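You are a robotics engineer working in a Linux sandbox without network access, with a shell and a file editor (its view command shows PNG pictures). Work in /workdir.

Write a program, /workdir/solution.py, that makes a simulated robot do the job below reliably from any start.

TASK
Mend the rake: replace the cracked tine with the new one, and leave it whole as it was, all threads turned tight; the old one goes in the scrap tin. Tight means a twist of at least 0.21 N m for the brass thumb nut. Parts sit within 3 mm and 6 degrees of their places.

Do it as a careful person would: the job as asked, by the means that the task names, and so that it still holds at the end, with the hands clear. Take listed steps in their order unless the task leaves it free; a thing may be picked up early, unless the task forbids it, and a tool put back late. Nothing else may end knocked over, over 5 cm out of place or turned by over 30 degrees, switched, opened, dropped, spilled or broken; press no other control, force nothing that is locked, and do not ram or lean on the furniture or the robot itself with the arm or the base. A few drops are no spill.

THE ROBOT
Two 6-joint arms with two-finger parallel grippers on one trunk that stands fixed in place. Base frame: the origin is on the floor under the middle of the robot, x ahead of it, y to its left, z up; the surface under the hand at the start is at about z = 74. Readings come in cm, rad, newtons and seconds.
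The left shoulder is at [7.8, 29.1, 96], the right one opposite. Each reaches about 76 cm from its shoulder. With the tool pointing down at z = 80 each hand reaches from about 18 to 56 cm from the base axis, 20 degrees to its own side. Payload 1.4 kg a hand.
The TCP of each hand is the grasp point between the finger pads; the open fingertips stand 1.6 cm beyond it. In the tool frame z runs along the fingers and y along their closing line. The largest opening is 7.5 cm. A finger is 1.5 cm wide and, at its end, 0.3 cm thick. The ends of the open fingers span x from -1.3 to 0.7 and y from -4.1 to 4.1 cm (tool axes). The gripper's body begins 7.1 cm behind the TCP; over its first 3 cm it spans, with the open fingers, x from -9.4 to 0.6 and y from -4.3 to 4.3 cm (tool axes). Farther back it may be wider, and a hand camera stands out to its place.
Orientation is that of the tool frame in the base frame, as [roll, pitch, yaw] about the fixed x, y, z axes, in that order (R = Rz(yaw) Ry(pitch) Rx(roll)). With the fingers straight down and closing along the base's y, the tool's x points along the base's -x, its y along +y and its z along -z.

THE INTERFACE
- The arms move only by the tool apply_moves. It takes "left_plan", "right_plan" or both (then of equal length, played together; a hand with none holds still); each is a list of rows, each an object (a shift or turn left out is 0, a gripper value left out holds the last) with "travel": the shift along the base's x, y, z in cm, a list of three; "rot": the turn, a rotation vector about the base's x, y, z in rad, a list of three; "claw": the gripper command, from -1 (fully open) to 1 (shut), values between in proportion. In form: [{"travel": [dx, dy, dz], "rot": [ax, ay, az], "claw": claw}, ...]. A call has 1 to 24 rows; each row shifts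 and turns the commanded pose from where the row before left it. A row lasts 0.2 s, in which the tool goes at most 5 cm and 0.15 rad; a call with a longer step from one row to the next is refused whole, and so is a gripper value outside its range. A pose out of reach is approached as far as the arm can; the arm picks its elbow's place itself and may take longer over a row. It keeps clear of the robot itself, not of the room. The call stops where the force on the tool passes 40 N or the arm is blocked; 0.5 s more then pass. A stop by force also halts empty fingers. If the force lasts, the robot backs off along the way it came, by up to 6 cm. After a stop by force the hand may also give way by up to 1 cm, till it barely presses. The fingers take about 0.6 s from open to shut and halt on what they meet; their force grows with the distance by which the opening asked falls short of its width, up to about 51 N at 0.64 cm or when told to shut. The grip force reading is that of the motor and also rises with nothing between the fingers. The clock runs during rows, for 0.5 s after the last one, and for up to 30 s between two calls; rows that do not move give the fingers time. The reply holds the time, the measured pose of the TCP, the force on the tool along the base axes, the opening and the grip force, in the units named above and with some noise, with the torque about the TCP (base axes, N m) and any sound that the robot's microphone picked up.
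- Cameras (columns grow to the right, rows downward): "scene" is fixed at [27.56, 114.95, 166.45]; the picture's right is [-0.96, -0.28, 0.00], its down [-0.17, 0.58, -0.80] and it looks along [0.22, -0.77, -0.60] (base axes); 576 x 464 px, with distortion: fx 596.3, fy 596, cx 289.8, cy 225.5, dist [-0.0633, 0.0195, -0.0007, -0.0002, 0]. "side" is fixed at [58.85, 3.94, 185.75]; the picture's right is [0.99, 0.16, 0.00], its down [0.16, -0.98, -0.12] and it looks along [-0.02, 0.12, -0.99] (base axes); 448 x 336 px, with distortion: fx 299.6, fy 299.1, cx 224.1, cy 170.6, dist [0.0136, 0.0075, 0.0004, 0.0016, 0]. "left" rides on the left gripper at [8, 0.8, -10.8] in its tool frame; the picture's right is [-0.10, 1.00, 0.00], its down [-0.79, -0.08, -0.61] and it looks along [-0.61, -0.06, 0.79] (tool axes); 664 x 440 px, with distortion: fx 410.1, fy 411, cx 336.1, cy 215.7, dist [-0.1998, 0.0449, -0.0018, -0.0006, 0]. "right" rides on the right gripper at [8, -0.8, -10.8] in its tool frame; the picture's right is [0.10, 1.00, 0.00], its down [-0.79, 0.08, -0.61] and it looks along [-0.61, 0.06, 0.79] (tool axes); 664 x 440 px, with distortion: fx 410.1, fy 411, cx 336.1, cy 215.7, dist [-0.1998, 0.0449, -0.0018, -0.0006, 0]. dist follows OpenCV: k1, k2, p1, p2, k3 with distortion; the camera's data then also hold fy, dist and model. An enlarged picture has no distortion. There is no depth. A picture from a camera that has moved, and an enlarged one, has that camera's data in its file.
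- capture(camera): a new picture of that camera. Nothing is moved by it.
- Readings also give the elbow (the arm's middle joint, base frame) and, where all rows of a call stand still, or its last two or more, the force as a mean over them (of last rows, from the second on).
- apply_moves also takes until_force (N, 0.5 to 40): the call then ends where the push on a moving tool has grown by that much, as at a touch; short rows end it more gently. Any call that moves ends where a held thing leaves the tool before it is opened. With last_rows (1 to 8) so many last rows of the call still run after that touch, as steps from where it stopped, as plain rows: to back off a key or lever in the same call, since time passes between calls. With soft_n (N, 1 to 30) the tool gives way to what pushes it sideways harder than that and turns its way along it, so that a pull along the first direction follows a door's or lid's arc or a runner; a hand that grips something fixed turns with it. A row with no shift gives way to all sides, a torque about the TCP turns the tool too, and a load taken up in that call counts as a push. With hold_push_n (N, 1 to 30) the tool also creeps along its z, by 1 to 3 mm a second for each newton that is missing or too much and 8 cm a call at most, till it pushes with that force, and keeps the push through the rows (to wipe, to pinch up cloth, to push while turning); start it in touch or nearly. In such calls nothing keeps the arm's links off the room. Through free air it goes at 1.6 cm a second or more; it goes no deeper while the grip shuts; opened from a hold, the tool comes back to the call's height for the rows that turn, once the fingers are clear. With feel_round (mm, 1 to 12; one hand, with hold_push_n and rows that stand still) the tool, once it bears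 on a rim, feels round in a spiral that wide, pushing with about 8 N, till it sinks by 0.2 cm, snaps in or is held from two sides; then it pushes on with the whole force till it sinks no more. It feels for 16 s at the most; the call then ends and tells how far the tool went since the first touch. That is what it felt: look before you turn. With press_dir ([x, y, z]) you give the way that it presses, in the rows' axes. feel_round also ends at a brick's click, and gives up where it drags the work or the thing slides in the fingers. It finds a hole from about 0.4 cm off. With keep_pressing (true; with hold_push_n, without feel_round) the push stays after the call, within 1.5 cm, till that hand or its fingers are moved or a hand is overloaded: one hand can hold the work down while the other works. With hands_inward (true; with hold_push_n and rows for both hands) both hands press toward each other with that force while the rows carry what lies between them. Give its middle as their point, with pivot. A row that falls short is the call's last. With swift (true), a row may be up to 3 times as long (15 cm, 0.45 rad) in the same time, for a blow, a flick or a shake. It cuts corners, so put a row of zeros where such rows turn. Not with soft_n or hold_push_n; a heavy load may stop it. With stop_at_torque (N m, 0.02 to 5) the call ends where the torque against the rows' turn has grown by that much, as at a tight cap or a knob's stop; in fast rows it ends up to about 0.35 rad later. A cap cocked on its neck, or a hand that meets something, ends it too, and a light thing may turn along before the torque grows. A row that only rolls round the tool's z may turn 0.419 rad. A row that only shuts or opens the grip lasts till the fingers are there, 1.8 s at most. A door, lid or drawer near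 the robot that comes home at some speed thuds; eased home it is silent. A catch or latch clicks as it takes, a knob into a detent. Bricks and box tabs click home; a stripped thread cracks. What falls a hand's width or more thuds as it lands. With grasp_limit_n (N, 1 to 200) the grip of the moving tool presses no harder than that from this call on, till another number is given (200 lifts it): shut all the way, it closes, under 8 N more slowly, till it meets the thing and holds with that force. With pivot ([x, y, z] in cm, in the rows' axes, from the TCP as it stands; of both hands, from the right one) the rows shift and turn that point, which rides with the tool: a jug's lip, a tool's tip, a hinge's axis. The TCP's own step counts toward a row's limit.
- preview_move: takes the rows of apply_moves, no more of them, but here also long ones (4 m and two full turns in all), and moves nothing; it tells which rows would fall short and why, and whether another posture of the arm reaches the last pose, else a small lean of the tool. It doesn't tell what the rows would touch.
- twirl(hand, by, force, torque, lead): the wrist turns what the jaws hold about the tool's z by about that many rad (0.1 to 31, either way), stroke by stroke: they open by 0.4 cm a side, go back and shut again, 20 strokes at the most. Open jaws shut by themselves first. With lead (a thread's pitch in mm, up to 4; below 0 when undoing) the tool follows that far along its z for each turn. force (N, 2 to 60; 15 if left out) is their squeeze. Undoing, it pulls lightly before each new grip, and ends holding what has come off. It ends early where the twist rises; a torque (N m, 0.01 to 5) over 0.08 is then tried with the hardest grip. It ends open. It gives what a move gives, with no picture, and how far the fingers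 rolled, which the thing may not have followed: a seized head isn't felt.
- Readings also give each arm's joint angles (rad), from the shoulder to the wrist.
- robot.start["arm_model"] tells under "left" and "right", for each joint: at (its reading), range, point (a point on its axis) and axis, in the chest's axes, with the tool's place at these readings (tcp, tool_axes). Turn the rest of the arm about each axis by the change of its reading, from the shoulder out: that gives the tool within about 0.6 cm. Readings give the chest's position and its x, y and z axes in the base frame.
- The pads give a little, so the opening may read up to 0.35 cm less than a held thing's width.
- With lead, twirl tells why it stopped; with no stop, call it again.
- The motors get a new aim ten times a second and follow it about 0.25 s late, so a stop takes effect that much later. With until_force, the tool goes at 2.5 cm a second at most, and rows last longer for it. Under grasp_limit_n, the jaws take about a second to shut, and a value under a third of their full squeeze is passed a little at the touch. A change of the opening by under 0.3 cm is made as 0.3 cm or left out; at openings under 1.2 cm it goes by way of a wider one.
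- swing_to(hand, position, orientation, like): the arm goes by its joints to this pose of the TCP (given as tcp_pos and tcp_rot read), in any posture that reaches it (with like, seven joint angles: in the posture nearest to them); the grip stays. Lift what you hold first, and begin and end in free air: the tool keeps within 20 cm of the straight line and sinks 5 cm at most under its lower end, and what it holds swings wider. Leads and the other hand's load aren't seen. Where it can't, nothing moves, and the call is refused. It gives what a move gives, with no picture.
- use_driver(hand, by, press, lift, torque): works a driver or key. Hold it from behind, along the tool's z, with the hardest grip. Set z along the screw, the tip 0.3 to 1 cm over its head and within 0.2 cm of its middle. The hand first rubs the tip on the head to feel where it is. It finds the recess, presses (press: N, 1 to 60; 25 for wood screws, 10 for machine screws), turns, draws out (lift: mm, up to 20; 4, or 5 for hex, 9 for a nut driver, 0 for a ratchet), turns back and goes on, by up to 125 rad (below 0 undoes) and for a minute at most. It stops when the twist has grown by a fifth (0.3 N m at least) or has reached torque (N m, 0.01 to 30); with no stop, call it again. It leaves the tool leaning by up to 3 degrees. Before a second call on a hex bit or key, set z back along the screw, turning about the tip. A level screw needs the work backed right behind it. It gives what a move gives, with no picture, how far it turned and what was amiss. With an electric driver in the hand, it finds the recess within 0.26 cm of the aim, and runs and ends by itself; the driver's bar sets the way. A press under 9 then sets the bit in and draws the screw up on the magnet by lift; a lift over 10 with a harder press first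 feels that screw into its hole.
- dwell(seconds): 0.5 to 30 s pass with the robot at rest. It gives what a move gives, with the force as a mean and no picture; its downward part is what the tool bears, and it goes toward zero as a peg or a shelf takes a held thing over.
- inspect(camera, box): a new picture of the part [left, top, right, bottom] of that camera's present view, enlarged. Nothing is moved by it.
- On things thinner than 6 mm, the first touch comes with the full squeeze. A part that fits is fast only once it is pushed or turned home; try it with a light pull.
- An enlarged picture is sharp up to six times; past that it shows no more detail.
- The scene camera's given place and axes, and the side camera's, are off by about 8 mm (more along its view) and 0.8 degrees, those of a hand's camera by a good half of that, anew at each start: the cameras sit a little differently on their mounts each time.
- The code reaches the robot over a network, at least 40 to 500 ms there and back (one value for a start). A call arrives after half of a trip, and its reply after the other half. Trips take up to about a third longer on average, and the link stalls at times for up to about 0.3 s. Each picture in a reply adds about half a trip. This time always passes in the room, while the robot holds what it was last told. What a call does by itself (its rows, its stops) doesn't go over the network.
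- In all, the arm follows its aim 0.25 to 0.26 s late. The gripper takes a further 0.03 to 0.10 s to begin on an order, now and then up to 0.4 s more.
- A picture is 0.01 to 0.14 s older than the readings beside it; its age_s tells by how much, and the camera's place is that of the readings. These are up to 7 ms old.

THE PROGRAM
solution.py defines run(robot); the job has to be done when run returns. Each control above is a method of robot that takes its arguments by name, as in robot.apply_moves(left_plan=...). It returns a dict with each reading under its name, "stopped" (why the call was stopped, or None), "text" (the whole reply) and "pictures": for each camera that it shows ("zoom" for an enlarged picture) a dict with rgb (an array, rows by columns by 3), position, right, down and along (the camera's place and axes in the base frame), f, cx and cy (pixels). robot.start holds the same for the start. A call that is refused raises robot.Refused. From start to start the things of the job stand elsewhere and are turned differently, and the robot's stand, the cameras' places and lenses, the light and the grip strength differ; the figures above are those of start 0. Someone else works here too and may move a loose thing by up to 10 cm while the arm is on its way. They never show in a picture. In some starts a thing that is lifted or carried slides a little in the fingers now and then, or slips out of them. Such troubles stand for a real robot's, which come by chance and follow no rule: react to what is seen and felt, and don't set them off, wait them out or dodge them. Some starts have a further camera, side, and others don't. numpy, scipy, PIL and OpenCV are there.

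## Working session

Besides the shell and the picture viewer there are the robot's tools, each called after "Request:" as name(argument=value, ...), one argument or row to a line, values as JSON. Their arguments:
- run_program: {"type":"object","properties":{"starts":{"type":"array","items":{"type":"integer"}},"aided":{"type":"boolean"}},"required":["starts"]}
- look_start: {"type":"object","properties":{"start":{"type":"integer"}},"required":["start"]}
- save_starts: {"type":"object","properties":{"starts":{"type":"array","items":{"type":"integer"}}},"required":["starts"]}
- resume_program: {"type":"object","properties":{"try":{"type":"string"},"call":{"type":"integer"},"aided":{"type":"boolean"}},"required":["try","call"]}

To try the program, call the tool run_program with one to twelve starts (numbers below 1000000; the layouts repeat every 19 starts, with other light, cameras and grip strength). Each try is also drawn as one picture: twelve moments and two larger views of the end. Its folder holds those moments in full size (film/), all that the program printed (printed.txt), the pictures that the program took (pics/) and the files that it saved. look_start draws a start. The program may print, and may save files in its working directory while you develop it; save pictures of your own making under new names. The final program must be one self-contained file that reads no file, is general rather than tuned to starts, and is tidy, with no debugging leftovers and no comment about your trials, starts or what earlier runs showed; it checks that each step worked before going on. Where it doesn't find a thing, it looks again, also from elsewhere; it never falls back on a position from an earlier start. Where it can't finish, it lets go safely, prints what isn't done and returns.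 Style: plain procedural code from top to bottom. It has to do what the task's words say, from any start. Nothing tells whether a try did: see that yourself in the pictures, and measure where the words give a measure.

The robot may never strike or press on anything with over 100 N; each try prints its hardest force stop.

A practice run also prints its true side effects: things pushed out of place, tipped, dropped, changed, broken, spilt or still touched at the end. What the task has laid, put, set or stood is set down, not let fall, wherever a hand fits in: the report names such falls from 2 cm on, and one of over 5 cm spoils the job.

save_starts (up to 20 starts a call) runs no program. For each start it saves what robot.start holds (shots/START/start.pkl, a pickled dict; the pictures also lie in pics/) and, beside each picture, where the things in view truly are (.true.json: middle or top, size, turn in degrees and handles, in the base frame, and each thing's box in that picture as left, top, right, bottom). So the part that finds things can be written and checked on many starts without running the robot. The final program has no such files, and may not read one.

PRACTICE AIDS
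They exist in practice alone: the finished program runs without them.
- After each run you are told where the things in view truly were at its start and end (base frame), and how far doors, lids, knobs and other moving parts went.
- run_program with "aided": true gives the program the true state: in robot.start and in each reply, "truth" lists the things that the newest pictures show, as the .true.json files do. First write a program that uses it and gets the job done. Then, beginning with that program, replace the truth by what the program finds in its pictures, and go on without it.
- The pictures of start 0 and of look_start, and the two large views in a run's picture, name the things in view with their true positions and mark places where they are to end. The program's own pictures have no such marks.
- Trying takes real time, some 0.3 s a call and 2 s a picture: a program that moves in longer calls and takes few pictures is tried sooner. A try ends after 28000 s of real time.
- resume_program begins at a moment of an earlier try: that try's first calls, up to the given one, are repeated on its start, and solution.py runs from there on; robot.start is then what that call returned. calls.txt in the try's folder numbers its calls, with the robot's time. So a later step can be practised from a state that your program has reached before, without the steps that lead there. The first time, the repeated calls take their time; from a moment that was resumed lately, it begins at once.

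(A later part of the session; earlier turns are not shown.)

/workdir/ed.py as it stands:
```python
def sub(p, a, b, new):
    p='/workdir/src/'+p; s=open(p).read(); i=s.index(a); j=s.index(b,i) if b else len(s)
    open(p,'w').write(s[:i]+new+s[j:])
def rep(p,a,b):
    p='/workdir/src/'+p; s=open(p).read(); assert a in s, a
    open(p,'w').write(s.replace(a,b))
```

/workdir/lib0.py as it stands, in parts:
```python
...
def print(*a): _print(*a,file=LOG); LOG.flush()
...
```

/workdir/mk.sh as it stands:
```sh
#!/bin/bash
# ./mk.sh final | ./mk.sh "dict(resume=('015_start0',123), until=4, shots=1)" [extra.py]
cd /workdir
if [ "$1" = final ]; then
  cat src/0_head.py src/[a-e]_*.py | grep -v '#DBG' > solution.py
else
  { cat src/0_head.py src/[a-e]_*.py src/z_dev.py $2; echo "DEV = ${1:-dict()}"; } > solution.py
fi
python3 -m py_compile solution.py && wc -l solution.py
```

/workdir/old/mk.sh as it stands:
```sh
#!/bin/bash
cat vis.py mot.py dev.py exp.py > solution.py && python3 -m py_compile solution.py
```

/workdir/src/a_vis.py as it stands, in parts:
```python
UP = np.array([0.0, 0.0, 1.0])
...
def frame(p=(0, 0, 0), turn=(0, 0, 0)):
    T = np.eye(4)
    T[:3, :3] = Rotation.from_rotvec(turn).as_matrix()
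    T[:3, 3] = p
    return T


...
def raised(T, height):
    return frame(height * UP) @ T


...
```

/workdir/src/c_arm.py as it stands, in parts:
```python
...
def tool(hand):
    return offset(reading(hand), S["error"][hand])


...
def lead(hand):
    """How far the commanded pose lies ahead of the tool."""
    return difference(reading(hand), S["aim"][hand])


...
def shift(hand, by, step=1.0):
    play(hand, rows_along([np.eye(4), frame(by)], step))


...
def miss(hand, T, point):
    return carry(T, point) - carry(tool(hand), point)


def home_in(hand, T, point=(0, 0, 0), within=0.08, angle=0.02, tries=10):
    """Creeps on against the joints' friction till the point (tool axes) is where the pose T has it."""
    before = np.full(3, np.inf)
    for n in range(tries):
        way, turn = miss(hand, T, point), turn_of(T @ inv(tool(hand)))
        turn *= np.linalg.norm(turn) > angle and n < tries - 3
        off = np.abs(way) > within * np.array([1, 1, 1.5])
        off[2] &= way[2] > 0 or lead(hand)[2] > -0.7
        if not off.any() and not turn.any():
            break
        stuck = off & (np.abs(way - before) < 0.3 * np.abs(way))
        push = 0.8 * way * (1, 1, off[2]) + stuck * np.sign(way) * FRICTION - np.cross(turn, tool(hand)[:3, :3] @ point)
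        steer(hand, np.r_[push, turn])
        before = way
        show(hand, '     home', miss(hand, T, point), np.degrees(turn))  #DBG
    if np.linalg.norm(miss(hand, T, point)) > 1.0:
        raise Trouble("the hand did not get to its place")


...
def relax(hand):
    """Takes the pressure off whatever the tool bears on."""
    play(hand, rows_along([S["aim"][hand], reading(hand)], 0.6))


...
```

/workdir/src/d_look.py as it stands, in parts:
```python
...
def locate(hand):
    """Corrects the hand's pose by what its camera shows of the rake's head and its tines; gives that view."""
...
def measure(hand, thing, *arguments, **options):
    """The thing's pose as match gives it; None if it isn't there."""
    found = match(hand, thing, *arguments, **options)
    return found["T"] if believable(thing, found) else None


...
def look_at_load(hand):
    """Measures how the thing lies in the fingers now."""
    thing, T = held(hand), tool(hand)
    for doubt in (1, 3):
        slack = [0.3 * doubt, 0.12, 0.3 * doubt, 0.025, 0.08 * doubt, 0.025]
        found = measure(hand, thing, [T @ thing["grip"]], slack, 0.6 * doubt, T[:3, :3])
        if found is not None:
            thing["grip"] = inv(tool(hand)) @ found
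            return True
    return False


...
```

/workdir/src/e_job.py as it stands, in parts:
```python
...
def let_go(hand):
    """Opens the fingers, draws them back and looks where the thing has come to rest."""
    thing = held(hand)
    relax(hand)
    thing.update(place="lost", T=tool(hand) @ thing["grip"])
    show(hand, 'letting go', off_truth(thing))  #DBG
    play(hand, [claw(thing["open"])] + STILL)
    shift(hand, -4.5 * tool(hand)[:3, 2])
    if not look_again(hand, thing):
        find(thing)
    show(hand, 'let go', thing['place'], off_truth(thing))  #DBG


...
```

```bash
cd /workdir && python3 - <<'E'
from ed import *
rep('c_arm.py','''    """Creeps on against the joints' friction till the point (tool axes) is where the pose T has it."""
    before = np.full(3, np.inf)
    for n in range(tries):
        way, turn''','''    """Creeps on against the joints' friction till the point (tool axes) is where the pose T has it.

    Where the tool comes to bear on something a little short of that, it settles for that height.
    """
    before = np.full(3, np.inf)
    for n in range(tries):
        if lead(hand)[2] < -0.9 and -0.6 < miss(hand, T, point)[2] < 0:
            T = raised(T, 0.05 - miss(hand, T, point)[2])
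            relax(hand)
        way, turn''')
rep('c_arm.py','''        off[2] &= way[2] > 0 or lead(hand)[2] > -0.7
''','''        off[2] &= way[2] > 0 or lead(hand)[2] > -0.9
''')
rep('d_look.py','''    for doubt in (1, 3):
        slack = [0.3 * doubt, 0.12, 0.3 * doubt, 0.025, 0.08 * doubt, 0.025]
        found = measure(hand, thing, [T @ thing["grip"]], slack, 0.6 * doubt, T[:3, :3])
''','''    for doubt, slides in ((1, [0]), (3, np.linspace(-1.5, 1.5, 7))):
        slack = [0.3 * doubt, 0.12, 0.3 * doubt, 0.025, 0.08 * doubt, 0.025]
        guesses = [frame(slide * np.cross(T[:3, 1], UP)) @ T @ thing["grip"] for slide in slides]
        found = measure(hand, thing, guesses, slack, 0.6 * doubt, T[:3, :3])
''')
rep('e_job.py','''    shift(hand, -4.5 * tool(hand)[:3, 2])
    if not look_again''','''    shift(hand, -4.5 * tool(hand)[:3, 2])
    locate(hand)
    if not look_again''')
E
cat > /tmp/lead.py <<'E'
import re,glob,collections
import numpy as np
L=[]
for f in glob.glob('/workdir/runs/030*/log.txt')+glob.glob('/workdir/runs/028*/log.txt'):
    for i,l in enumerate(open(f)):
        if l.startswith('     home'):
            m=re.search(r'lead \[(\S+) (\S+) (\S+)\] F \((\S+) (\S+) (\S+)\).*N \[(\S+) (\S+) (\S+)\]',l)
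            v=list(map(float,m.groups()))
            L.append(v)
            if v[2]<-0.85: print(f.split('/')[3],i,l.strip()[:170])
L=np.array(L); print(len(L), np.percentile(L[:,2],[0,1,5,25,50,75,95,100]))
E
python3 /tmp/lead.py | tail -70
```

```text
030_start9 355 home c429 t817 [36.01 6.57 75.75] lead [0.54 -0.77 -1.22] F (-7.00 8.60 14.90) Tz 0.17 w 4.80 0N [0.06 -0.21 -0.32] [-0.00 -0.00 0.00]
030_start9 356 home c430 t818 [36.02 6.59 75.79] lead [0.54 -0.79 -1.27] F (-5.50 8.50 12.00) Tz 0.22 w 4.80 0N [0.05 -0.23 -0.37] [0.00 -0.00 0.00]
030_start9 357 home c431 t820 [36.05 6.59 75.82] lead [0.51 -0.79 -1.30] F (-5.80 9.20 14.40) Tz 0.20 w 4.80 0N [0.02 -0.23 -0.40] [-0.00 -0.00 -0.00]
030_start9 424 home c495 t905 [36.46 4.92 75.64] lead [-0.12 -0.56 -1.10] F (-1.00 6.60 10.60) Tz -0.13 w 4.88 1N [-0.23 -0.07 -0.21] [0.00 0.00 -0.00]
030_start9 425 home c496 t906 [36.44 4.93 75.65] lead [-0.39 -0.57 -1.11] F (0.00 5.50 9.30) Tz -0.13 w 4.84 1N [-0.21 -0.08 -0.22] [0.00 0.00 -0.00]
030_start9 426 home c497 t907 [36.41 4.94 75.67] lead [-0.63 -0.67 -1.13] F (0.30 8.20 10.50) Tz -0.23 w 4.84 0N [-0.18 -0.09 -0.24] [0.00 0.00 -0.00]
030_start9 427 home c498 t908 [36.42 4.91 75.66] lead [-0.76 -0.64 -1.12] F (-0.90 6.90 9.70) Tz -0.22 w 4.84 1N [-0.19 -0.06 -0.23] [0.75 0.90 -0.22]
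030_start9 428 home c499 t910 [36.42 4.91 75.66] lead [-0.75 -0.55 -1.12] F (-0.30 7.20 9.80) Tz -0.18 w 4.84 0N [-0.19 -0.06 -0.23] [0.00 0.00 0.00]
030_start9 429 home c500 t911 [36.42 4.91 75.66] lead [-0.75 -0.55 -1.12] F (0.00 7.80 9.20) Tz -0.25 w 4.84 0N [-0.19 -0.06 -0.23] [0.00 0.00 0.00]
030_start9 430 home c501 t912 [36.42 4.91 75.66] lead [-0.75 -0.55 -1.12] F (0.00 6.50 9.70) Tz -0.23 w 4.84 0N [-0.19 -0.06 -0.23] [0.00 0.00 0.00]
030_start9 481 home c551 t981 [43.10 0.22 75.74] lead [0.53 0.40 -0.86] F (-2.40 0.40 4.20) Tz 0.02 w 3.94 0N [0.16 0.17 -0.43] [0.00 -0.00 0.00]
030_start9 484 home c554 t985 [43.38 0.27 75.74] lead [0.36 0.69 -0.86] F (-2.50 0.30 4.00) Tz 0.03 w 3.94 0N [-0.12 0.11 -0.43] [-0.22 -0.61 1.03]
030_start9 485 home c555 t986 [43.38 0.25 75.75] lead [0.27 0.71 -0.87] F (-2.40 -1.60 3.90) Tz 0.06 w 3.94 0N [-0.12 0.13 -0.44] [0.00 0.00 -0.00]
030_start9 486 home c556 t987 [43.36 0.24 75.78] lead [0.10 0.72 -0.90] F (0.40 -4.00 3.50) Tz -0.03 w 3.94 0N [-0.10 0.14 -0.48] [0.00 0.00 -0.00]
030_start9 487 home c557 t988 [43.36 0.25 75.78] lead [-0.08 0.71 -0.89] F (0.40 -2.20 4.00) Tz 0.02 w 3.94 0N [-0.10 0.13 -0.47] [0.00 0.00 -0.00]
030_start9 488 home c558 t990 [43.35 0.26 75.79] lead [-0.25 0.70 -0.90] F (-0.30 -1.60 3.50) Tz -0.05 w 3.94 0N [-0.08 0.12 -0.48] [0.00 0.00 -0.00]
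030_start9 489 home c559 t991 [43.33 0.25 75.80] lead [-0.40 0.71 -0.91] F (0.80 -2.60 2.70) Tz -0.06 w 3.94 0N [-0.07 0.13 -0.49] [0.00 0.00 -0.00]
030_start9 490 home c560 t992 [43.34 0.26 75.81] lead [-0.46 0.70 -0.92] F (0.80 -2.10 3.00) Tz -0.01 w 3.94 0N [-0.07 0.12 -0.50] [0.00 0.00 -0.00]
030_start2 349 home c438 t818 [35.05 16.60 75.73] lead [-0.59 -0.26 -0.91] F (3.30 2.50 9.50) Tz -0.13 w 4.84 0N [-0.10 -0.05 -0.11] [-0.00 0.00 -0.00]
030_start2 350 home c439 t819 [35.04 16.59 75.73] lead [-0.67 -0.29 -0.91] F (-0.60 3.10 7.90) Tz -0.04 w 4.84 0N [-0.09 -0.04 -0.11] [-0.25 0.70 -0.96]
030_start2 351 home c440 t820 [35.04 16.59 75.72] lead [-0.67 -0.32 -0.90] F (-0.50 3.50 9.20) Tz -0.10 w 4.84 0N [-0.09 -0.04 -0.10] [-0.00 0.00 -0.00]
030_start2 352 home c441 t822 [35.04 16.59 75.72] lead [-0.67 -0.36 -0.90] F (-0.50 3.80 8.60) Tz -0.06 w 4.84 0N [-0.09 -0.04 -0.10] [-0.00 0.00 -0.00]
030_start2 353 home c442 t823 [35.06 16.60 75.72] lead [-0.69 -0.41 -0.90] F (-0.90 4.50 9.40) Tz -0.10 w 4.84 0N [-0.11 -0.06 -0.10] [-0.00 0.00 -0.00]
030_start2 354 home c443 t824 [35.05 16.58 75.72] lead [-0.68 -0.43 -0.90] F (-1.40 4.60 9.50) Tz -0.16 w 4.84 0N [-0.10 -0.04 -0.10] [-0.00 0.00 -0.00]
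030_start2 355 home c444 t825 [35.06 16.59 75.71] lead [-0.69 -0.46 -0.88] F (-1.70 4.40 9.40) Tz -0.13 w 4.84 0N [-0.11 -0.04 -0.08] [-0.00 0.00 -0.00]
028_start17 318 home c386 t750 [35.37 15.98 75.77] lead [-0.27 -0.07 -1.02] F (-2.00 2.80 8.20) Tz -0.05 w 4.84 0N [-0.06 -0.05 -0.21] [0.00 0.00 -0.00]
028_start15 330 home c402 t781 [34.38 15.96 75.79] lead [-0.66 0.02 -0.90] F (3.20 2.70 8.70) Tz -0.13 w 4.86 0N [-0.25 0.03 -0.24] [0.00 0.00 0.00]
028_start15 331 home c403 t782 [34.35 15.98 75.81] lead [-0.77 0.02 -0.91] F (1.40 1.60 7.90) Tz -0.07 w 4.82 0N [-0.22 0.01 -0.26] [0.00 0.00 -0.00]
028_start15 332 home c404 t784 [34.36 15.97 75.80] lead [-0.78 0.04 -0.90] F (-0.90 2.70 6.60) Tz -0.09 w 4.82 0N [-0.23 0.02 -0.25] [0.85 1.22 -0.10]
028_start15 333 home c405 t785 [34.36 15.97 75.80] lead [-0.78 0.06 -0.90] F (-1.00 2.20 6.70) Tz -0.10 w 4.82 0N [-0.23 0.02 -0.25] [0.00 0.00 -0.00]
028_start15 334 home c406 t786 [34.37 15.97 75.80] lead [-0.79 0.08 -0.90] F (-1.00 1.60 6.30) Tz -0.03 w 4.82 0N [-0.24 0.02 -0.25] [0.00 0.00 -0.00]
028_start15 335 home c407 t787 [34.37 15.97 75.79] lead [-0.79 0.10 -0.89] F (-0.70 2.60 7.10) Tz -0.07 w 4.86 0N [-0.24 0.02 -0.24] [0.00 0.00 -0.00]
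028_start15 336 home c408 t788 [34.37 15.97 75.79] lead [-0.79 0.12 -0.89] F (-0.70 1.70 7.00) Tz -0.09 w 4.86 0N [-0.24 0.02 -0.24] [0.00 0.00 -0.00]
028_start15 337 home c409 t790 [34.37 15.97 75.79] lead [-0.79 0.14 -0.89] F (-0.80 1.20 7.10) Tz -0.08 w 4.86 0N [-0.24 0.02 -0.24] [0.00 0.00 -0.00]
028_start15 338 home c410 t791 [34.37 15.97 75.79] lead [-0.79 0.16 -0.89] F (-0.70 2.30 6.00) Tz -0.08 w 4.86 0N [-0.24 0.02 -0.24] [0.00 0.00 -0.00]
028_start11 565 home c638 t1146 [49.46 20.13 81.35] lead [-0.06 -0.35 -0.86] F (-1.30 0.70 3.10) Tz 0.02 w 3.92 0N [-0.16 -0.19 -0.28] [-0.00 0.00 -0.00]
028_start11 891 home c930 t1483 [49.08 20.11 81.14] lead [0.89 -0.88 -1.06] F (-7.20 4.60 4.90) Tz -0.13 w 3.89 0N [0.37 -0.35 -0.21] [-0.00 -0.00 0.00]
028_start11 1160 home c1172 t1754 [48.72 20.03 81.07] lead [1.18 -0.81 -1.01] F (-6.20 4.30 5.60) Tz -0.06 w 3.89 0N [0.73 -0.26 -0.19] [-0.00 -0.00 -0.00]
028_start11 1161 home c1173 t1756 [48.74 20.03 81.09] lead [1.16 -0.81 -1.03] F (-5.90 4.80 6.30) Tz -0.11 w 3.89 0N [0.71 -0.26 -0.21] [-0.00 -0.00 -0.00]
028_start11 1310 home c1307 t1907 [48.68 20.03 81.09] lead [1.21 -0.81 -1.04] F (-7.20 4.10 6.90) Tz -0.07 w 3.89 0N [0.77 -0.26 -0.21] [-0.00 -0.00 -0.00]
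028_start11 1311 home c1308 t1908 [48.68 20.01 81.11] lead [1.20 -0.79 -1.06] F (-6.20 3.60 6.60) Tz -0.13 w 3.89 0N [0.76 -0.24 -0.23] [-0.00 -0.00 -0.00]
028_start11 1489 home c1469 t2091 [48.99 20.05 81.18] lead [0.96 -0.82 -1.03] F (-5.70 4.60 5.10) Tz -0.18 w 3.89 0N [0.45 -0.28 -0.23] [-0.00 -0.00 -0.00]
028_start11 1490 home c1470 t2092 [48.99 20.05 81.18] lead [0.96 -0.82 -1.03] F (-6.20 4.50 6.10) Tz -0.15 w 3.89 0N [0.45 -0.28 -0.23] [-0.00 -0.00 -0.00]
028_start11 1633 home c1598 t2240 [48.85 19.96 81.13] lead [1.07 -0.75 -0.90] F (-5.40 4.10 4.90) Tz -0.16 w 3.82 0N [0.60 -0.19 -0.21] [-0.00 -0.00 -0.00]
028_start11 1634 home c1599 t2241 [48.86 19.96 81.15] lead [1.07 -0.75 -0.92] F (-5.00 4.00 4.20) Tz -0.18 w 3.82 0N [0.59 -0.19 -0.23] [-0.00 -0.00 -0.00]
028_start11 1644 home c1608 t2252 [48.69 19.99 81.10] lead [1.20 -0.78 -1.02] F (-6.50 4.00 5.50) Tz -0.08 w 3.89 0N [0.75 -0.22 -0.21] [-0.00 -0.00 -0.00]
028_start12 361 home c443 t884 [35.35 5.94 75.71] lead [0.26 -0.17 -1.00] F (-5.40 3.40 8.70) Tz -0.01 w 4.82 0N [-0.02 0.03 -0.09] [-0.00 -0.00 -0.00]
028_start10 404 home c458 t947 [36.12 15.93 75.66] lead [-0.68 0.42 -0.96] F (-2.40 0.20 7.50) Tz -0.02 w 4.81 0N [-0.10 -0.00 -0.10] [0.00 0.00 -0.00]
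028_start10 405 home c459 t948 [36.12 15.93 75.66] lead [-0.68 0.42 -0.96] F (-1.20 0.40 6.80) Tz -0.01 w 4.81 1N [-0.10 -0.00 -0.10] [0.00 0.00 -0.00]
028_start10 406 home c460 t950 [36.12 15.93 75.66] lead [-0.68 0.42 -0.96] F (-1.70 1.00 6.50) Tz -0.05 w 4.81 1N [-0.10 -0.00 -0.10] [0.00 0.00 -0.00]
028_start10 407 home c461 t951 [36.12 15.93 75.66] lead [-0.68 0.42 -0.96] F (-1.50 0.70 6.50) Tz 0.00 w 4.81 0N [-0.10 -0.00 -0.10] [0.00 0.00 -0.00]
028_start2 358 home c422 t772 [33.09 16.64 75.70] lead [-0.59 0.26 -1.02] F (1.90 0.80 8.60) Tz -0.08 w 4.75 0N [-0.12 0.06 -0.13] [0.00 0.00 -0.00]
028_start2 359 home c423 t774 [33.04 16.67 75.73] lead [-0.64 0.28 -1.06] F (1.60 1.50 7.20) Tz -0.06 w 4.75 0N [-0.07 0.04 -0.16] [0.00 0.00 -0.00]
028_start2 360 home c424 t775 [33.06 16.65 75.71] lead [-0.58 0.33 -1.02] F (-0.60 1.70 6.60) Tz -0.03 w 4.75 0N [-0.09 0.05 -0.14] [1.09 0.78 -0.49]
028_start2 361 home c425 t776 [33.06 16.65 75.70] lead [-0.67 0.38 -1.01] F (-0.40 2.40 8.10) Tz -0.05 w 4.75 0N [-0.09 0.06 -0.13] [0.00 0.00 -0.00]
028_start2 362 home c426 t777 [33.06 16.65 75.70] lead [-0.67 0.42 -1.01] F (0.30 1.90 7.60) Tz -0.01 w 4.75 0N [-0.09 0.05 -0.13] [0.00 0.00 -0.00]
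028_start2 363 home c427 t778 [33.06 16.65 75.70] lead [-0.67 0.46 -1.01] F (-0.60 0.80 7.10) Tz -0.03 w 4.75 0N [-0.09 0.05 -0.13] [0.00 0.00 -0.00]
028_start2 364 home c428 t780 [33.07 16.62 75.66] lead [-0.68 0.53 -0.97] F (0.10 1.70 8.20) Tz 0.00 w 4.75 0N [-0.10 0.08 -0.09] [0.00 0.00 -0.00]
028_start2 365 home c429 t781 [33.07 16.62 75.66] lead [-0.68 0.57 -0.97] F (-1.30 1.50 9.30) Tz -0.06 w 4.75 0N [-0.10 0.08 -0.09] [0.00 0.00 -0.00]
028_start2 423 home c486 t852 [38.62 14.32 75.96] lead [-0.00 0.89 -0.99] F (0.70 -4.80 4.90) Tz 0.08 w 3.91 1N [0.06 0.60 -0.51] [0.00 -0.00 0.00]
028_start2 424 home c487 t853 [38.63 14.34 75.93] lead [0.05 1.05 -0.96] F (-3.10 -3.40 5.00) Tz 0.05 w 3.92 0N [0.06 0.57 -0.48] [0.90 0.53 0.56]
028_start2 425 home c488 t854 [38.64 14.33 75.93] lead [0.08 1.07 -0.95] F (-2.30 -2.30 4.70) Tz 0.04 w 3.92 0N [0.04 0.59 -0.48] [0.00 0.00 0.00]
028_start2 426 home c489 t855 [38.64 14.33 75.93] lead [0.11 1.07 -0.95] F (-2.60 -2.40 3.30) Tz 0.07 w 3.92 0N [0.04 0.59 -0.48] [0.00 -0.00 0.00]
028_start2 427 home c490 t856 [38.64 14.33 75.93] lead [0.14 1.07 -0.95] F (-3.20 -1.60 4.70) Tz 0.07 w 3.92 0N [0.04 0.59 -0.48] [0.00 -0.00 0.00]
028_start2 428 home c491 t858 [38.64 14.33 75.93] lead [0.17 1.07 -0.95] F (-2.50 -1.50 5.30) Tz 0.09 w 3.92 1N [0.04 0.59 -0.48] [0.00 -0.00 0.00]
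028_start2 429 home c492 t859 [38.68 14.36 75.93] lead [0.16 1.04 -0.95] F (-3.40 -0.80 3.90) Tz 0.04 w 3.91 0N [0.00 0.56 -0.48] [0.00 -0.00 0.00]
028_start2 430 home c493 t860 [38.69 14.36 75.93] lead [0.15 1.05 -0.95] F (-1.90 -1.20 3.20) Tz 0.04 w 3.92 1N [-0.01 0.56 -0.48] [0.00 -0.00 0.00]
028_start2 431 home c494 t861 [38.69 14.36 75.93] lead [0.14 1.05 -0.95] F (-2.50 -1.10 4.70) Tz 0.06 w 3.92 1N [-0.01 0.56 -0.48] [0.00 -0.00 0.00]
028_start2 432 home c495 t862 [38.69 14.36 75.93] lead [0.13 1.05 -0.95] F (-1.20 -4.00 4.30) Tz 0.04 w 3.92 1N [-0.01 0.56 -0.48] [0.00 -0.00 0.00]
3423 [-1.3    -0.9678 -0.72   -0.28   -0.11    0.15    0.54    1.39  ]
```

```bash
cd /workdir && sed -n 470,500p runs/030_start9/log.txt | cut -c1-230; echo; sed -n 410,440p runs/028_start2/log.txt | cut -c1-230
```

```text
    lower c538 t958 [49.80 -3.67 79.28] lead [0.20 -0.21 -0.15] F (-1.90 2.40 0.20) Tz 0.03 w 3.16 42N 0.40 0.02 0.67 [-0.01 0.10 -0.17]
sunk c538 t958 [49.80 -3.67 79.28] lead [0.20 -0.21 -0.15] F (-1.90 2.40 0.20) Tz 0.03 w 3.16 42N (0 0) 0.17 [-0.01 0.10 -0.17] {true [49.2, -5.3, 84.8] yaw -90.0 tilt 1 err [0.31 0.20 -6.73] tilt 0 age 24}
letting go c539 t958 [49.77 -3.65 79.28] lead [0.03 -0.02 -0.00] F (-5.40 3.00 -0.20) Tz -0.03 w 3.16 43N {true [49.2, -5.3, 84.8] yaw -90.0 tilt 1 err [0.28 0.22 -6.74] tilt 0 age 25}
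      [127 look_again] share 0.80 n 56 x [0.16 0.23 -0.14] [0.09 0.18 0.34]
let go c542 t961 [49.77 -0.70 82.06] lead [0.03 0.19 0.43] F (-6.40 1.30 -0.10) Tz 0.08 w 4.84 0N rake {true [49.5, -5.1, 77.9] yaw -90.0 tilt 0 err [0.13 0.25 0.02] tilt 0 age 0}
===== screw the left nut tight
KEEP at call 542 cpu 28
take left nut left 16.00 ([43.38 0.50 75.30] yaw 18.60 lean 40.43)
      [128 locate] share 0.57 n 89 x [-0.03 -0.07 -0.00] [0.22 0.06 -0.14]
      [129 locate] share 0.57 n 90 x [-0.02 -0.08 -0.01] [0.40 0.04 -0.10]
      [130 look_again] share 0.89 n 193 x [-0.14 -0.09 -0.01] [-1.03 0.87 2.89]
     home c549 t978 [40.95 -0.50 78.51] lead [0.10 0.11 -0.17] F (-1.60 1.60 1.40) Tz -0.01 w 3.94 0N [-0.06 -0.01 -0.10] [-0.86 1.43 2.65]
     home c551 t981 [43.10 0.22 75.74] lead [0.53 0.40 -0.86] F (-2.40 0.40 4.20) Tz 0.02 w 3.94 0N [0.16 0.17 -0.43] [0.00 -0.00 0.00]
     home c552 t982 [43.11 0.23 75.73] lead [0.62 0.52 -0.85] F (-3.60 1.40 5.10) Tz 0.05 w 3.94 0N [0.15 0.16 -0.42] [-0.00 -0.00 0.00]
     home c553 t984 [43.15 0.24 75.73] lead [0.68 0.71 -0.85] F (-3.40 -1.00 4.60) Tz 0.07 w 3.94 0N [0.11 0.14 -0.42] [-0.00 -0.00 0.00]
     home c554 t985 [43.38 0.27 75.74] lead [0.36 0.69 -0.86] F (-2.50 0.30 4.00) Tz 0.03 w 3.94 0N [-0.12 0.11 -0.43] [-0.22 -0.61 1.03]
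     home c555 t986 [43.38 0.25 75.75] lead [0.27 0.71 -0.87] F (-2.40 -1.60 3.90) Tz 0.06 w 3.94 0N [-0.12 0.13 -0.44] [0.00 0.00 -0.00]
     home c556 t987 [43.36 0.24 75.78] lead [0.10 0.72 -0.90] F (0.40 -4.00 3.50) Tz -0.03 w 3.94 0N [-0.10 0.14 -0.48] [0.00 0.00 -0.00]
     home c557 t988 [43.36 0.25 75.78] lead [-0.08 0.71 -0.89] F (0.40 -2.20 4.00) Tz 0.02 w 3.94 0N [-0.10 0.13 -0.47] [0.00 0.00 -0.00]
     home c558 t990 [43.35 0.26 75.79] lead [-0.25 0.70 -0.90] F (-0.30 -1.60 3.50) Tz -0.05 w 3.94 0N [-0.08 0.12 -0.48] [0.00 0.00 -0.00]
     home c559 t991 [43.33 0.25 75.80] lead [-0.40 0.71 -0.91] F (0.80 -2.60 2.70) Tz -0.06 w 3.94 0N [-0.07 0.13 -0.49] [0.00 0.00 -0.00]
     home c560 t992 [43.34 0.26 75.81] lead [-0.46 0.70 -0.92] F (0.80 -2.10 3.00) Tz -0.01 w 3.94 0N [-0.07 0.12 -0.50] [0.00 0.00 -0.00]
reached c560 t992 [43.34 0.26 75.81] lead [-0.46 0.70 -0.92] F (0.80 -2.10 3.00) Tz -0.01 w 3.94 0N left nut [-0.07 0.12 -0.50] {true [43.9, 0.4, 74.8] yaw 161.0 tilt 180 err [-0.19 0.01 0.13] tilt 179 age 12}
  lift c562 t994 [43.14 0.66 75.82] lead [-0.26 0.30 0.08] F (0.20 -2.30 0.10) Tz 0.03 w 2.85 53N [0.00 0.00 2.30] [0.00 0.00 -0.00] {true [43.9, 0.4, 74.8] yaw 161.0 tilt 180 err [-0.36 0.26 0.17] tilt 178 age 14}
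  lift c563 t996 [42.61 1.13 76.22] lead [0.38 -0.32 0.67] F (0.00 1.30 -1.80) Tz -0.02 w 2.85 53N [0.13 -0.18 2.26] [-0.07 -0.33 0.03] {true [43.9, 0.4, 74.8] yaw 161.0 tilt 180 err [-0.91 0.75 0.56] tilt 178 age 15}
  lift c564 t997 [43.16 0.46 77.24] lead [0.35 -0.18 0.65] F (0.00 -0.10 -1.50) Tz 0.00 w 2.81 52N [0.66 -0.65 1.86] [-1.54 -1.71 -0.19] {true [43.9, 0.4, 74.8] yaw 161.0 tilt 180 err [-0.34 0.06 1.58] tilt 178 age 16}
  lift c565 t999 [43.29 0.38 78.25] lead [0.30 -0.09 0.63] F (1.50 -1.10 -2.30) Tz 0.02 w 2.81 53N [0.11 0.02 0.84] [-0.46 -0.96 0.02] {true [43.9, 0.4, 74.8] yaw 161.0 tilt 180 err [-0.20 -0.03 2.61] tilt 178 age 17}
lay 12.00 ([40.34 4.55 76.54] yaw -125.30 lean 38.85)
      [131 look_at_load] share 1.00 n 189 x [0.07 0.05 -0.22] [-0.58 0.12 -1.01]
     home c570 t1013 [40.27 4.39 80.48] lead [0.13 0.15 0.02] F (-1.40 1.90 0.00) Tz 0.05 w 2.81 52N [0.02 0.08 -0.23] [0.00 -0.00 0.00]
    lower c571 t1015 [40.22 4.46 79.60] lead [0.19 0.17 -0.00] F (-0.60 2.20 1.20) Tz 0.01 w 2.81 52N 0.90 0.88 0 [0.06 0.03 -2.83]

    lower c471 t832 [49.43 6.16 79.76] lead [0.14 -0.12 0.41] F (8.60 -2.60 -1.50) Tz -0.04 w 3.11 44N 0.25 0.56 0 [-0.01 -0.02 -0.13]
    lower c472 t834 [49.38 6.11 79.70] lead [0.18 -0.08 0.22] F (0.10 0.00 0.30) Tz -0.02 w 3.11 43N 0.25 0.06 0.19 [0.04 0.03 -0.07]
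    lower c473 t835 [49.39 6.14 79.68] lead [0.20 -0.09 -0.01] F (-0.40 1.30 -0.10) Tz -0.03 w 3.11 43N 0.25 0.02 0.42 [0.03 -0.00 -0.05]
    lower c474 t836 [49.38 6.09 79.65] lead [0.21 -0.03 -0.38] F (-0.40 1.50 1.30) Tz -0.01 w 3.11 44N 0.40 0.03 0.79 [0.04 0.06 -0.02]
sunk c474 t836 [49.38 6.09 79.65] lead [0.21 -0.03 -0.38] F (-0.40 1.50 1.30) Tz -0.01 w 3.11 44N (0 0) 0.02 [0.04 0.06 -0.02] {true [49.5, 4.8, 85.0] yaw -90.0 tilt 0 err [-0.04 0.14 -7.08] tilt 0 age 32}
letting go c475 t837 [49.36 6.09 79.74] lead [0.02 -0.01 -0.09] F (-0.60 0.00 -1.40) Tz 0.02 w 3.11 44N {true [49.5, 4.8, 85.0] yaw -90.0 tilt 0 err [-0.07 0.15 -6.99] tilt 0 age 33}
      [113 look_again] share 1.00 n 67 x [0.03 0.15 0.00] [0.15 -0.27 0.15]
let go c478 t840 [49.29 8.21 83.33] lead [0.19 -0.03 0.30] F (0.00 -0.60 -0.80) Tz 0.03 w 4.82 0N rake {true [49.4, 5.1, 77.9] yaw -90.0 tilt 0 err [0.06 0.01 0.11] tilt 0 age 0}
===== screw the left nut tight
KEEP at call 478 cpu 21
take left nut left 13.00 ([38.67 14.96 75.66] yaw -88.96 lean 30.01)
      [114 locate] share 0.85 n 70 x [-0.16 0.07 0.02] [0.28 0.07 -0.23]
      [115 look_again] share 0.97 n 204 x [-0.00 -0.06 -0.21] [-0.97 -0.67 3.34]
     home c484 t849 [38.74 12.89 78.98] lead [-0.04 -0.13 -0.08] F (-1.10 2.00 0.00) Tz -0.01 w 3.91 0N [0.05 0.09 -0.03] [-0.47 -0.27 2.56]
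     home c486 t852 [38.62 14.32 75.96] lead [-0.00 0.89 -0.99] F (0.70 -4.80 4.90) Tz 0.08 w 3.91 1N [0.06 0.60 -0.51] [0.00 -0.00 0.00]
     home c487 t853 [38.63 14.34 75.93] lead [0.05 1.05 -0.96] F (-3.10 -3.40 5.00) Tz 0.05 w 3.92 0N [0.06 0.57 -0.48] [0.90 0.53 0.56]
     home c488 t854 [38.64 14.33 75.93] lead [0.08 1.07 -0.95] F (-2.30 -2.30 4.70) Tz 0.04 w 3.92 0N [0.04 0.59 -0.48] [0.00 0.00 0.00]
     home c489 t855 [38.64 14.33 75.93] lead [0.11 1.07 -0.95] F (-2.60 -2.40 3.30) Tz 0.07 w 3.92 0N [0.04 0.59 -0.48] [0.00 -0.00 0.00]
     home c490 t856 [38.64 14.33 75.93] lead [0.14 1.07 -0.95] F (-3.20 -1.60 4.70) Tz 0.07 w 3.92 0N [0.04 0.59 -0.48] [0.00 -0.00 0.00]
     home c491 t858 [38.64 14.33 75.93] lead [0.17 1.07 -0.95] F (-2.50 -1.50 5.30) Tz 0.09 w 3.92 1N [0.04 0.59 -0.48] [0.00 -0.00 0.00]
     home c492 t859 [38.68 14.36 75.93] lead [0.16 1.04 -0.95] F (-3.40 -0.80 3.90) Tz 0.04 w 3.91 0N [0.00 0.56 -0.48] [0.00 -0.00 0.00]
     home c493 t860 [38.69 14.36 75.93] lead [0.15 1.05 -0.95] F (-1.90 -1.20 3.20) Tz 0.04 w 3.92 1N [-0.01 0.56 -0.48] [0.00 -0.00 0.00]
     home c494 t861 [38.69 14.36 75.93] lead [0.14 1.05 -0.95] F (-2.50 -1.10 4.70) Tz 0.06 w 3.92 1N [-0.01 0.56 -0.48] [0.00 -0.00 0.00]
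     home c495 t862 [38.69 14.36 75.93] lead [0.13 1.05 -0.95] F (-1.20 -4.00 4.30) Tz 0.04 w 3.92 1N [-0.01 0.56 -0.48] [0.00 -0.00 0.00]
reached c495 t862 [38.69 14.36 75.93] lead [0.13 1.05 -0.95] F (-1.20 -4.00 4.30) Tz 0.04 w 3.92 1N left nut [-0.01 0.56 -0.48] {true [38.6, 14.5, 74.8] yaw 172.0 tilt 180 err [-0.02 0.01 -0.06] tilt 179 age 12}
  lift c497 t865 [38.75 15.22 76.01] lead [0.09 0.17 -0.01] F (0.80 -2.00 -1.10) Tz -0.01 w 2.80 51N [0.00 0.00 2.30] [0.00 -0.00 -0.00] {true [38.6, 14.5, 74.8] yaw 172.0 tilt 180 err [0.04 0.23 0.01] tilt 179 age 14}
  lift c498 t867 [38.75 15.23 76.47] lead [0.10 -0.01 0.53] F (-0.80 0.10 -1.80) Tz -0.01 w 2.80 51N [0.01 -0.21 2.23] [-0.04 -0.21 0.00] {true [38.6, 14.5, 74.8] yaw 172.0 tilt 180 err [0.04 0.24 0.48] tilt 179 age 15}
  lift c499 t868 [38.79 15.02 77.64] lead [0.06 0.03 0.36] F (0.70 -1.80 -1.80) Tz -0.02 w 2.80 51N [0.01 -0.22 1.77] [-0.14 -0.32 0.06] {true [38.6, 14.5, 74.8] yaw 172.0 tilt 180 err [0.09 0.03 1.65] tilt 179 age 16}
  lift c500 t869 [38.79 15.03 78.34] lead [0.03 0.01 0.41] F (0.70 -0.20 -1.10) Tz -0.01 w 2.80 51N [-0.04 -0.01 0.60] [-0.17 -0.06 -0.14] {true [38.6, 14.5, 74.8] yaw 172.0 tilt 180 err [0.09 0.04 2.35] tilt 179 age 17}
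lay 12.52 ([40.88 17.06 76.08] yaw -102.42 lean 48.98)
      [116 look_at_load] share 0.96 n 203 x [-0.02 0.24 -0.84] [2.66 -0.41 -0.08]
```

```bash
cd /workdir && ./mk.sh "dict(shots=0, drop=0.8, most=3, only=('tine',), until=7)"
```

```text
1781 solution.py
```

Request:
run_program(
  starts=[3,18,4,0,7,13,9,16],
  aided=true,
)

```text
start 3: the program ran to its end; ended at 949 s after 485 calls; force stops 0; side effects: none; picture: runs/031_start3/film.png
truly, at the start (base frame, cm): tine middle [49.5, 10.6, 79.8], turned -90.0 degrees; tine middle [49.5, 7.8, 79.8], turned -90.0 degrees; tine middle [49.5, 5.0, 79.8], turned -90.0 degrees; tine middle [42.1, -14.1, 78.8], turned -85.0 degrees; tine middle [49.5, -0.6, 79.8], turned -90.0 degrees; keeper bar middle [49.5, 5.0, 77.9], turned -90.0 degrees; brass thumb nut middle [49.5, 15.0, 79.1], turned -90.0 degrees; brass thumb nut middle [49.5, -5.0, 79.1], turned -90.0 degrees; cracked tine middle [49.5, 2.2, 79.8], turned -90.0 degrees; rake scrap top [58.5, -21.0, 74.4], turned -90.0 degrees; tine block middle [42.8, -21.5, 75.0], turned -85.0 degrees; bar rest middle [48.5, 35.0, 74.7], turned -90.0 degrees; scrap tin middle [58.5, -21.0, 75.5], turned -90.0 degrees
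truly, at the end (base frame, cm): tine middle [49.5, 10.6, 79.8], turned -89.0 degrees; tine middle [49.5, 7.8, 79.8], turned -89.0 degrees; tine middle [49.5, 5.0, 79.8], turned -89.0 degrees; tine middle [49.5, 2.2, 79.8], turned -80.0 degrees; tine middle [49.5, -0.6, 79.8], turned -90.0 degrees; keeper bar middle [49.4, 5.1, 77.9], turned -90.0 degrees; brass thumb nut middle [40.7, 15.1, 74.8], turned 68.0 degrees; brass thumb nut middle [40.7, -5.1, 74.8], turned 6.0 degrees; cracked tine middle [58.6, -21.9, 75.1], turned 171.0 degrees; rake scrap top [58.5, -21.0, 74.4], turned -90.0 degrees; bar rest middle [48.5, 35.0, 74.7], turned -90.0 degrees; tine block middle [42.7, -21.4, 75.0], turned -84.0 degrees; scrap tin middle [58.5, -21.0, 75.5], turned -90.0 degrees

start 18: the program ran to its end; ended at 1015 s after 503 calls; force stops 0; side effects: none; picture: runs/031_start18/film.png
truly, at the start (base frame, cm): tine middle [49.5, 10.6, 79.8], turned -90.0 degrees; tine middle [49.5, 7.8, 79.8], turned -90.0 degrees; tine middle [49.5, 5.0, 79.8], turned -90.0 degrees; tine middle [46.3, -15.1, 78.8], turned -123.0 degrees; tine middle [49.5, -0.6, 79.8], turned -90.0 degrees; keeper bar middle [49.5, 5.0, 77.9], turned -90.0 degrees; brass thumb nut middle [49.5, 15.0, 79.1], turned -90.0 degrees; brass thumb nut middle [49.5, -5.0, 79.1], turned -90.0 degrees; cracked tine middle [49.5, 2.2, 79.8], turned -90.0 degrees; rake scrap top [58.5, -21.0, 74.4], turned -90.0 degrees; tine block middle [42.2, -21.4, 75.0], turned -123.0 degrees; bar rest middle [48.5, 35.0, 74.7], turned -90.0 degrees; scrap tin middle [58.5, -21.0, 75.5], turned -90.0 degrees
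truly, at the end (base frame, cm): tine middle [49.5, 10.6, 79.8], turned -90.0 degrees; tine middle [49.5, 7.8, 79.8], turned -90.0 degrees; tine middle [49.5, 5.0, 79.8], turned -90.0 degrees; tine middle [49.5, 2.2, 79.8], turned -119.0 degrees; tine middle [49.5, -0.6, 79.8], turned -90.0 degrees; keeper bar middle [49.6, 5.0, 77.9], turned -90.0 degrees; brass thumb nut middle [40.5, 15.1, 74.8], turned 78.0 degrees; brass thumb nut middle [40.8, -5.1, 74.8], turned 6.0 degrees; cracked tine middle [58.5, -21.7, 75.1], turned 170.0 degrees; rake scrap top [58.6, -20.9, 74.4], turned -90.0 degrees; bar rest middle [48.5, 35.0, 74.7], turned -90.0 degrees; tine block middle [42.2, -21.4, 75.0], turned -123.0 degrees; scrap tin middle [58.6, -20.9, 75.5], turned -90.0 degrees

start 4: the program ran to its end; ended at 1048 s after 484 calls; force stops 0; side effects: none; picture: runs/031_start4/film.png
truly, at the start (base frame, cm): tine middle [49.5, 10.6, 79.8], turned -90.0 degrees; tine middle [49.5, 7.8, 79.8], turned -90.0 degrees; tine middle [49.5, 5.0, 79.8], turned -90.0 degrees; tine middle [37.2, -11.0, 78.8], turned -68.0 degrees; tine middle [49.5, -0.6, 79.8], turned -90.0 degrees; keeper bar middle [49.5, 5.0, 77.9], turned -90.0 degrees; brass thumb nut middle [49.5, 15.0, 79.1], turned -90.0 degrees; brass thumb nut middle [49.5, -5.0, 79.1], turned -90.0 degrees; cracked tine middle [49.5, 2.2, 79.8], turned -90.0 degrees; rake scrap top [58.5, -21.0, 74.4], turned -90.0 degrees; tine block middle [40.1, -18.0, 75.0], turned -68.0 degrees; scrap tin middle [58.5, -21.0, 75.5], turned -90.0 degrees; bar rest middle [48.5, 35.0, 74.7], turned -90.0 degrees
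truly, at the end (base frame, cm): tine middle [49.5, 10.6, 79.8], turned -90.0 degrees; tine middle [49.5, 7.8, 79.8], turned -90.0 degrees; tine middle [49.5, 5.0, 79.8], turned -90.0 degrees; tine middle [49.5, 2.3, 79.8], turned -106.0 degrees; tine middle [49.5, -0.6, 79.8], turned -90.0 degrees; keeper bar middle [49.6, 5.1, 77.9], turned -90.0 degrees; brass thumb nut middle [40.6, 15.0, 74.8], turned 40.0 degrees; brass thumb nut middle [40.8, -2.9, 74.8], turned 10.0 degrees; cracked tine middle [58.4, -21.6, 75.1], turned 179.0 degrees; rake scrap top [58.5, -21.0, 74.4], turned -90.0 degrees; bar rest middle [48.5, 35.0, 74.7], turned -90.0 degrees; tine block middle [40.0, -18.0, 75.0], turned -67.0 degrees; scrap tin middle [58.5, -21.0, 75.5], turned -90.0 degrees

start 0: the program ran to its end; ended at 979 s after 530 calls; force stops 0; side effects: none; picture: runs/031_start0/film.png
truly, at the start (base frame, cm): tine middle [49.5, 10.6, 79.8], turned -90.0 degrees; tine middle [49.5, 7.8, 79.8], turned -90.0 degrees; tine middle [49.5, 5.0, 79.8], turned -90.0 degrees; tine middle [40.9, -12.8, 78.8], turned -108.0 degrees; tine middle [49.5, -0.6, 79.8], turned -90.0 degrees; keeper bar middle [49.5, 5.0, 77.9], turned -90.0 degrees; brass thumb nut middle [49.5, 15.0, 79.1], turned -90.0 degrees; brass thumb nut middle [49.5, -5.0, 79.1], turned -90.0 degrees; cracked tine middle [49.5, 2.2, 79.8], turned -90.0 degrees; rake scrap top [58.5, -21.0, 74.4], turned -90.0 degrees; tine block middle [38.7, -19.9, 75.0], turned -108.0 degrees; bar rest middle [48.5, 35.0, 74.7], turned -90.0 degrees; scrap tin middle [58.5, -21.0, 75.5], turned -90.0 degrees
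truly, at the end (base frame, cm): tine middle [49.5, 10.6, 79.8], turned -90.0 degrees; tine middle [49.5, 7.8, 79.8], turned -90.0 degrees; tine middle [49.5, 5.0, 79.8], turned -90.0 degrees; tine middle [49.5, 2.2, 79.8], turned -105.0 degrees; tine middle [49.5, -0.6, 79.8], turned -90.0 degrees; keeper bar middle [49.5, 5.0, 77.9], turned -90.0 degrees; brass thumb nut middle [40.7, 15.3, 74.8], turned 62.0 degrees; brass thumb nut middle [40.9, -4.9, 74.8], turned 49.0 degrees; cracked tine middle [58.6, -20.8, 75.1], turned -12.0 degrees; rake scrap top [58.5, -21.0, 74.4], turned -90.0 degrees; bar rest middle [48.5, 35.0, 74.7], turned -90.0 degrees; tine block middle [38.6, -19.9, 75.0], turned -107.0 degrees; scrap tin middle [58.5, -21.0, 75.5], turned -90.0 degrees

start 7: the program ran to its end; ended at 992 s after 544 calls; force stops 0; side effects: none; picture: runs/031_start7/film.png
truly, at the start (base frame, cm): tine middle [49.5, 10.6, 79.8], turned -90.0 degrees; tine middle [49.5, 7.8, 79.8], turned -90.0 degrees; tine middle [49.5, 5.0, 79.8], turned -90.0 degrees; tine middle [58.3, -17.0, 78.8], turned -81.0 degrees; tine middle [49.5, -0.6, 79.8], turned -90.0 degrees; keeper bar middle [49.5, 5.0, 77.9], turned -90.0 degrees; brass thumb nut middle [49.5, 15.0, 79.1], turned -90.0 degrees; brass thumb nut middle [49.5, -5.0, 79.1], turned -90.0 degrees; cracked tine middle [49.5, 2.2, 79.8], turned -90.0 degrees; rake scrap top [39.2, 1.3, 74.4], turned 82.0 degrees; scrap tin middle [39.2, 1.3, 75.5], turned 82.0 degrees; bar rest middle [48.5, 35.0, 74.7], turned -90.0 degrees; tine block middle [59.5, -24.4, 75.0], turned -81.0 degrees
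truly, at the end (base frame, cm): tine middle [49.5, 10.6, 79.8], turned -90.0 degrees; tine middle [49.5, 7.8, 79.8], turned -90.0 degrees; tine middle [49.5, 5.0, 79.8], turned -90.0 degrees; tine middle [49.4, 2.2, 79.8], turned -77.0 degrees; tine middle [49.5, -0.6, 79.8], turned -90.0 degrees; keeper bar middle [49.4, 5.1, 77.9], turned -90.0 degrees; brass thumb nut middle [40.7, 15.0, 74.8], turned 39.0 degrees; brass thumb nut middle [40.9, -10.8, 74.8], turned 13.0 degrees; cracked tine middle [41.9, 2.4, 75.1], turned -174.0 degrees; rake scrap top [39.2, 1.3, 74.4], turned 82.0 degrees; bar rest middle [48.5, 35.0, 74.7], turned -90.0 degrees; tine block middle [59.4, -24.2, 75.0], turned -81.0 degrees; scrap tin middle [39.2, 1.3, 75.5], turned 82.0 degrees

start 13: the program ran to its end; ended at 1341 s after 780 calls; force stops 0; side effects: none; picture: runs/031_start13/film.png
truly, at the start (base frame, cm): tine middle [49.5, 10.6, 79.8], turned -90.0 degrees; tine middle [49.5, 7.8, 79.8], turned -90.0 degrees; tine middle [49.5, 5.0, 79.8], turned -90.0 degrees; tine middle [56.9, -16.0, 78.8], turned -64.0 degrees; tine middle [49.5, -0.6, 79.8], turned -90.0 degrees; keeper bar middle [49.5, 5.0, 77.9], turned -90.0 degrees; brass thumb nut middle [49.5, 15.0, 79.1], turned -90.0 degrees; brass thumb nut middle [49.5, -5.0, 79.1], turned -90.0 degrees; cracked tine middle [49.5, 2.2, 79.8], turned -90.0 degrees; rake scrap top [38.8, -11.2, 74.4], turned -100.0 degrees; scrap tin middle [38.8, -11.2, 75.5], turned -100.0 degrees; bar rest middle [48.5, 35.0, 74.7], turned -90.0 degrees; tine block middle [60.3, -22.7, 75.0], turned -64.0 degrees
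truly, at the end (base frame, cm): tine middle [49.5, 10.6, 79.8], turned -90.0 degrees; tine middle [49.5, 7.8, 79.8], turned -90.0 degrees; tine middle [49.5, 5.0, 79.8], turned -90.0 degrees; tine middle [30.5, -25.1, 74.7], turned -16.0 degrees; tine middle [50.7, 0.6, 80.1], turned -68.0 degrees; keeper bar middle [34.9, 15.0, 74.4], turned -90.0 degrees; brass thumb nut middle [40.6, 15.1, 74.8], turned 35.0 degrees; brass thumb nut middle [40.8, 2.8, 74.8], turned 14.0 degrees; cracked tine middle [38.8, -10.7, 75.1], turned 13.0 degrees; rake scrap top [38.8, -11.2, 74.4], turned -100.0 degrees; bar rest middle [48.5, 35.0, 74.7], turned -90.0 degrees; scrap tin middle [38.8, -11.2, 75.5], turned -100.0 degrees; tine block middle [60.1, -22.8, 75.0], turned -63.0 degrees
Not done (the new tine does not go into its place): set the new tine in; put the keeper bar back; screw the left nut tight; screw the right nut tight; check the result.

start 9: the program ran to its end; ended at 906 s after 472 calls; force stops 0; side effects: none; picture: runs/031_start9/film.png
truly, at the start (base frame, cm): tine middle [49.5, 0.6, 79.8], turned -90.0 degrees; tine middle [49.5, -2.2, 79.8], turned -90.0 degrees; tine middle [49.5, -5.0, 79.8], turned -90.0 degrees; tine middle [41.0, -26.2, 78.8], turned -120.0 degrees; tine middle [49.5, -10.6, 79.8], turned -90.0 degrees; keeper bar middle [49.5, -5.0, 77.9], turned -90.0 degrees; brass thumb nut middle [49.5, 5.0, 79.1], turned -90.0 degrees; brass thumb nut middle [49.5, -15.0, 79.1], turned -90.0 degrees; cracked tine middle [49.5, -7.8, 79.8], turned -90.0 degrees; rake scrap top [58.5, -31.0, 74.4], turned -90.0 degrees; tine block middle [37.2, -32.7, 75.0], turned -120.0 degrees; bar rest middle [48.5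, 25.0, 74.7], turned -90.0 degrees; scrap tin middle [58.5, -31.0, 75.5], turned -90.0 degrees
truly, at the end (base frame, cm): tine middle [49.5, 0.6, 79.8], turned -90.0 degrees; tine middle [49.5, -2.2, 79.8], turned -90.0 degrees; tine middle [49.5, -5.0, 79.8], turned -90.0 degrees; tine middle [41.6, -18.0, 74.7], turned -105.0 degrees; tine middle [49.5, -10.6, 79.8], turned -90.0 degrees; keeper bar middle [34.7, 5.2, 74.4], turned -90.0 degrees; brass thumb nut middle [40.6, 5.1, 74.8], turned 24.0 degrees; brass thumb nut middle [40.6, -15.2, 74.8], turned 2.0 degrees; cracked tine middle [58.6, -30.8, 75.1], turned -4.0 degrees; rake scrap top [58.5, -31.1, 74.4], turned -90.0 degrees; tine block middle [37.2, -32.6, 75.0], turned -120.0 degrees; bar rest middle [48.5, 25.0, 74.7], turned -90.0 degrees; scrap tin middle [58.5, -31.1, 75.5], turned -90.0 degrees
Not done (no hand gets hold of the new tine): set the new tine in; put the keeper bar back; screw the left nut tight; screw the right nut tight; check the result.

start 16: the program ran to its end; ended at 1006 s after 517 calls; force stops 0; side effects: none; picture: runs/031_start16/film.png
truly, at the start (base frame, cm): tine middle [49.5, 10.6, 79.8], turned -90.0 degrees; tine middle [49.5, 7.8, 79.8], turned -90.0 degrees; tine middle [49.5, 5.0, 79.8], turned -90.0 degrees; tine middle [42.4, -16.8, 78.8], turned -79.0 degrees; tine middle [49.5, -0.6, 79.8], turned -90.0 degrees; keeper bar middle [49.5, 5.0, 77.9], turned -90.0 degrees; brass thumb nut middle [49.5, 15.0, 79.1], turned -90.0 degrees; brass thumb nut middle [49.5, -5.0, 79.1], turned -90.0 degrees; cracked tine middle [49.5, 2.2, 79.8], turned -90.0 degrees; rake scrap top [59.3, -9.5, 74.4], turned -106.0 degrees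; bar rest middle [48.5, 35.0, 74.7], turned -90.0 degrees; tine block middle [43.8, -24.2, 75.0], turned -79.0 degrees; scrap tin middle [59.3, -9.5, 75.5], turned -106.0 degrees
truly, at the end (base frame, cm): tine middle [49.5, 10.6, 79.8], turned -89.0 degrees; tine middle [49.5, 7.8, 79.8], turned -90.0 degrees; tine middle [49.5, 5.0, 79.8], turned -89.0 degrees; tine middle [49.5, 2.2, 79.8], turned -77.0 degrees; tine middle [49.5, -0.6, 79.8], turned -89.0 degrees; keeper bar middle [49.6, 5.0, 77.9], turned -90.0 degrees; brass thumb nut middle [40.6, 15.1, 74.8], turned 38.0 degrees; brass thumb nut middle [40.8, -5.0, 74.8], turned 24.0 degrees; cracked tine middle [59.6, -10.1, 75.1], turned 167.0 degrees; rake scrap top [59.3, -9.5, 74.4], turned -106.0 degrees; bar rest middle [48.5, 35.0, 74.7], turned -90.0 degrees; tine block middle [43.8, -24.0, 75.0], turned -79.0 degrees
```

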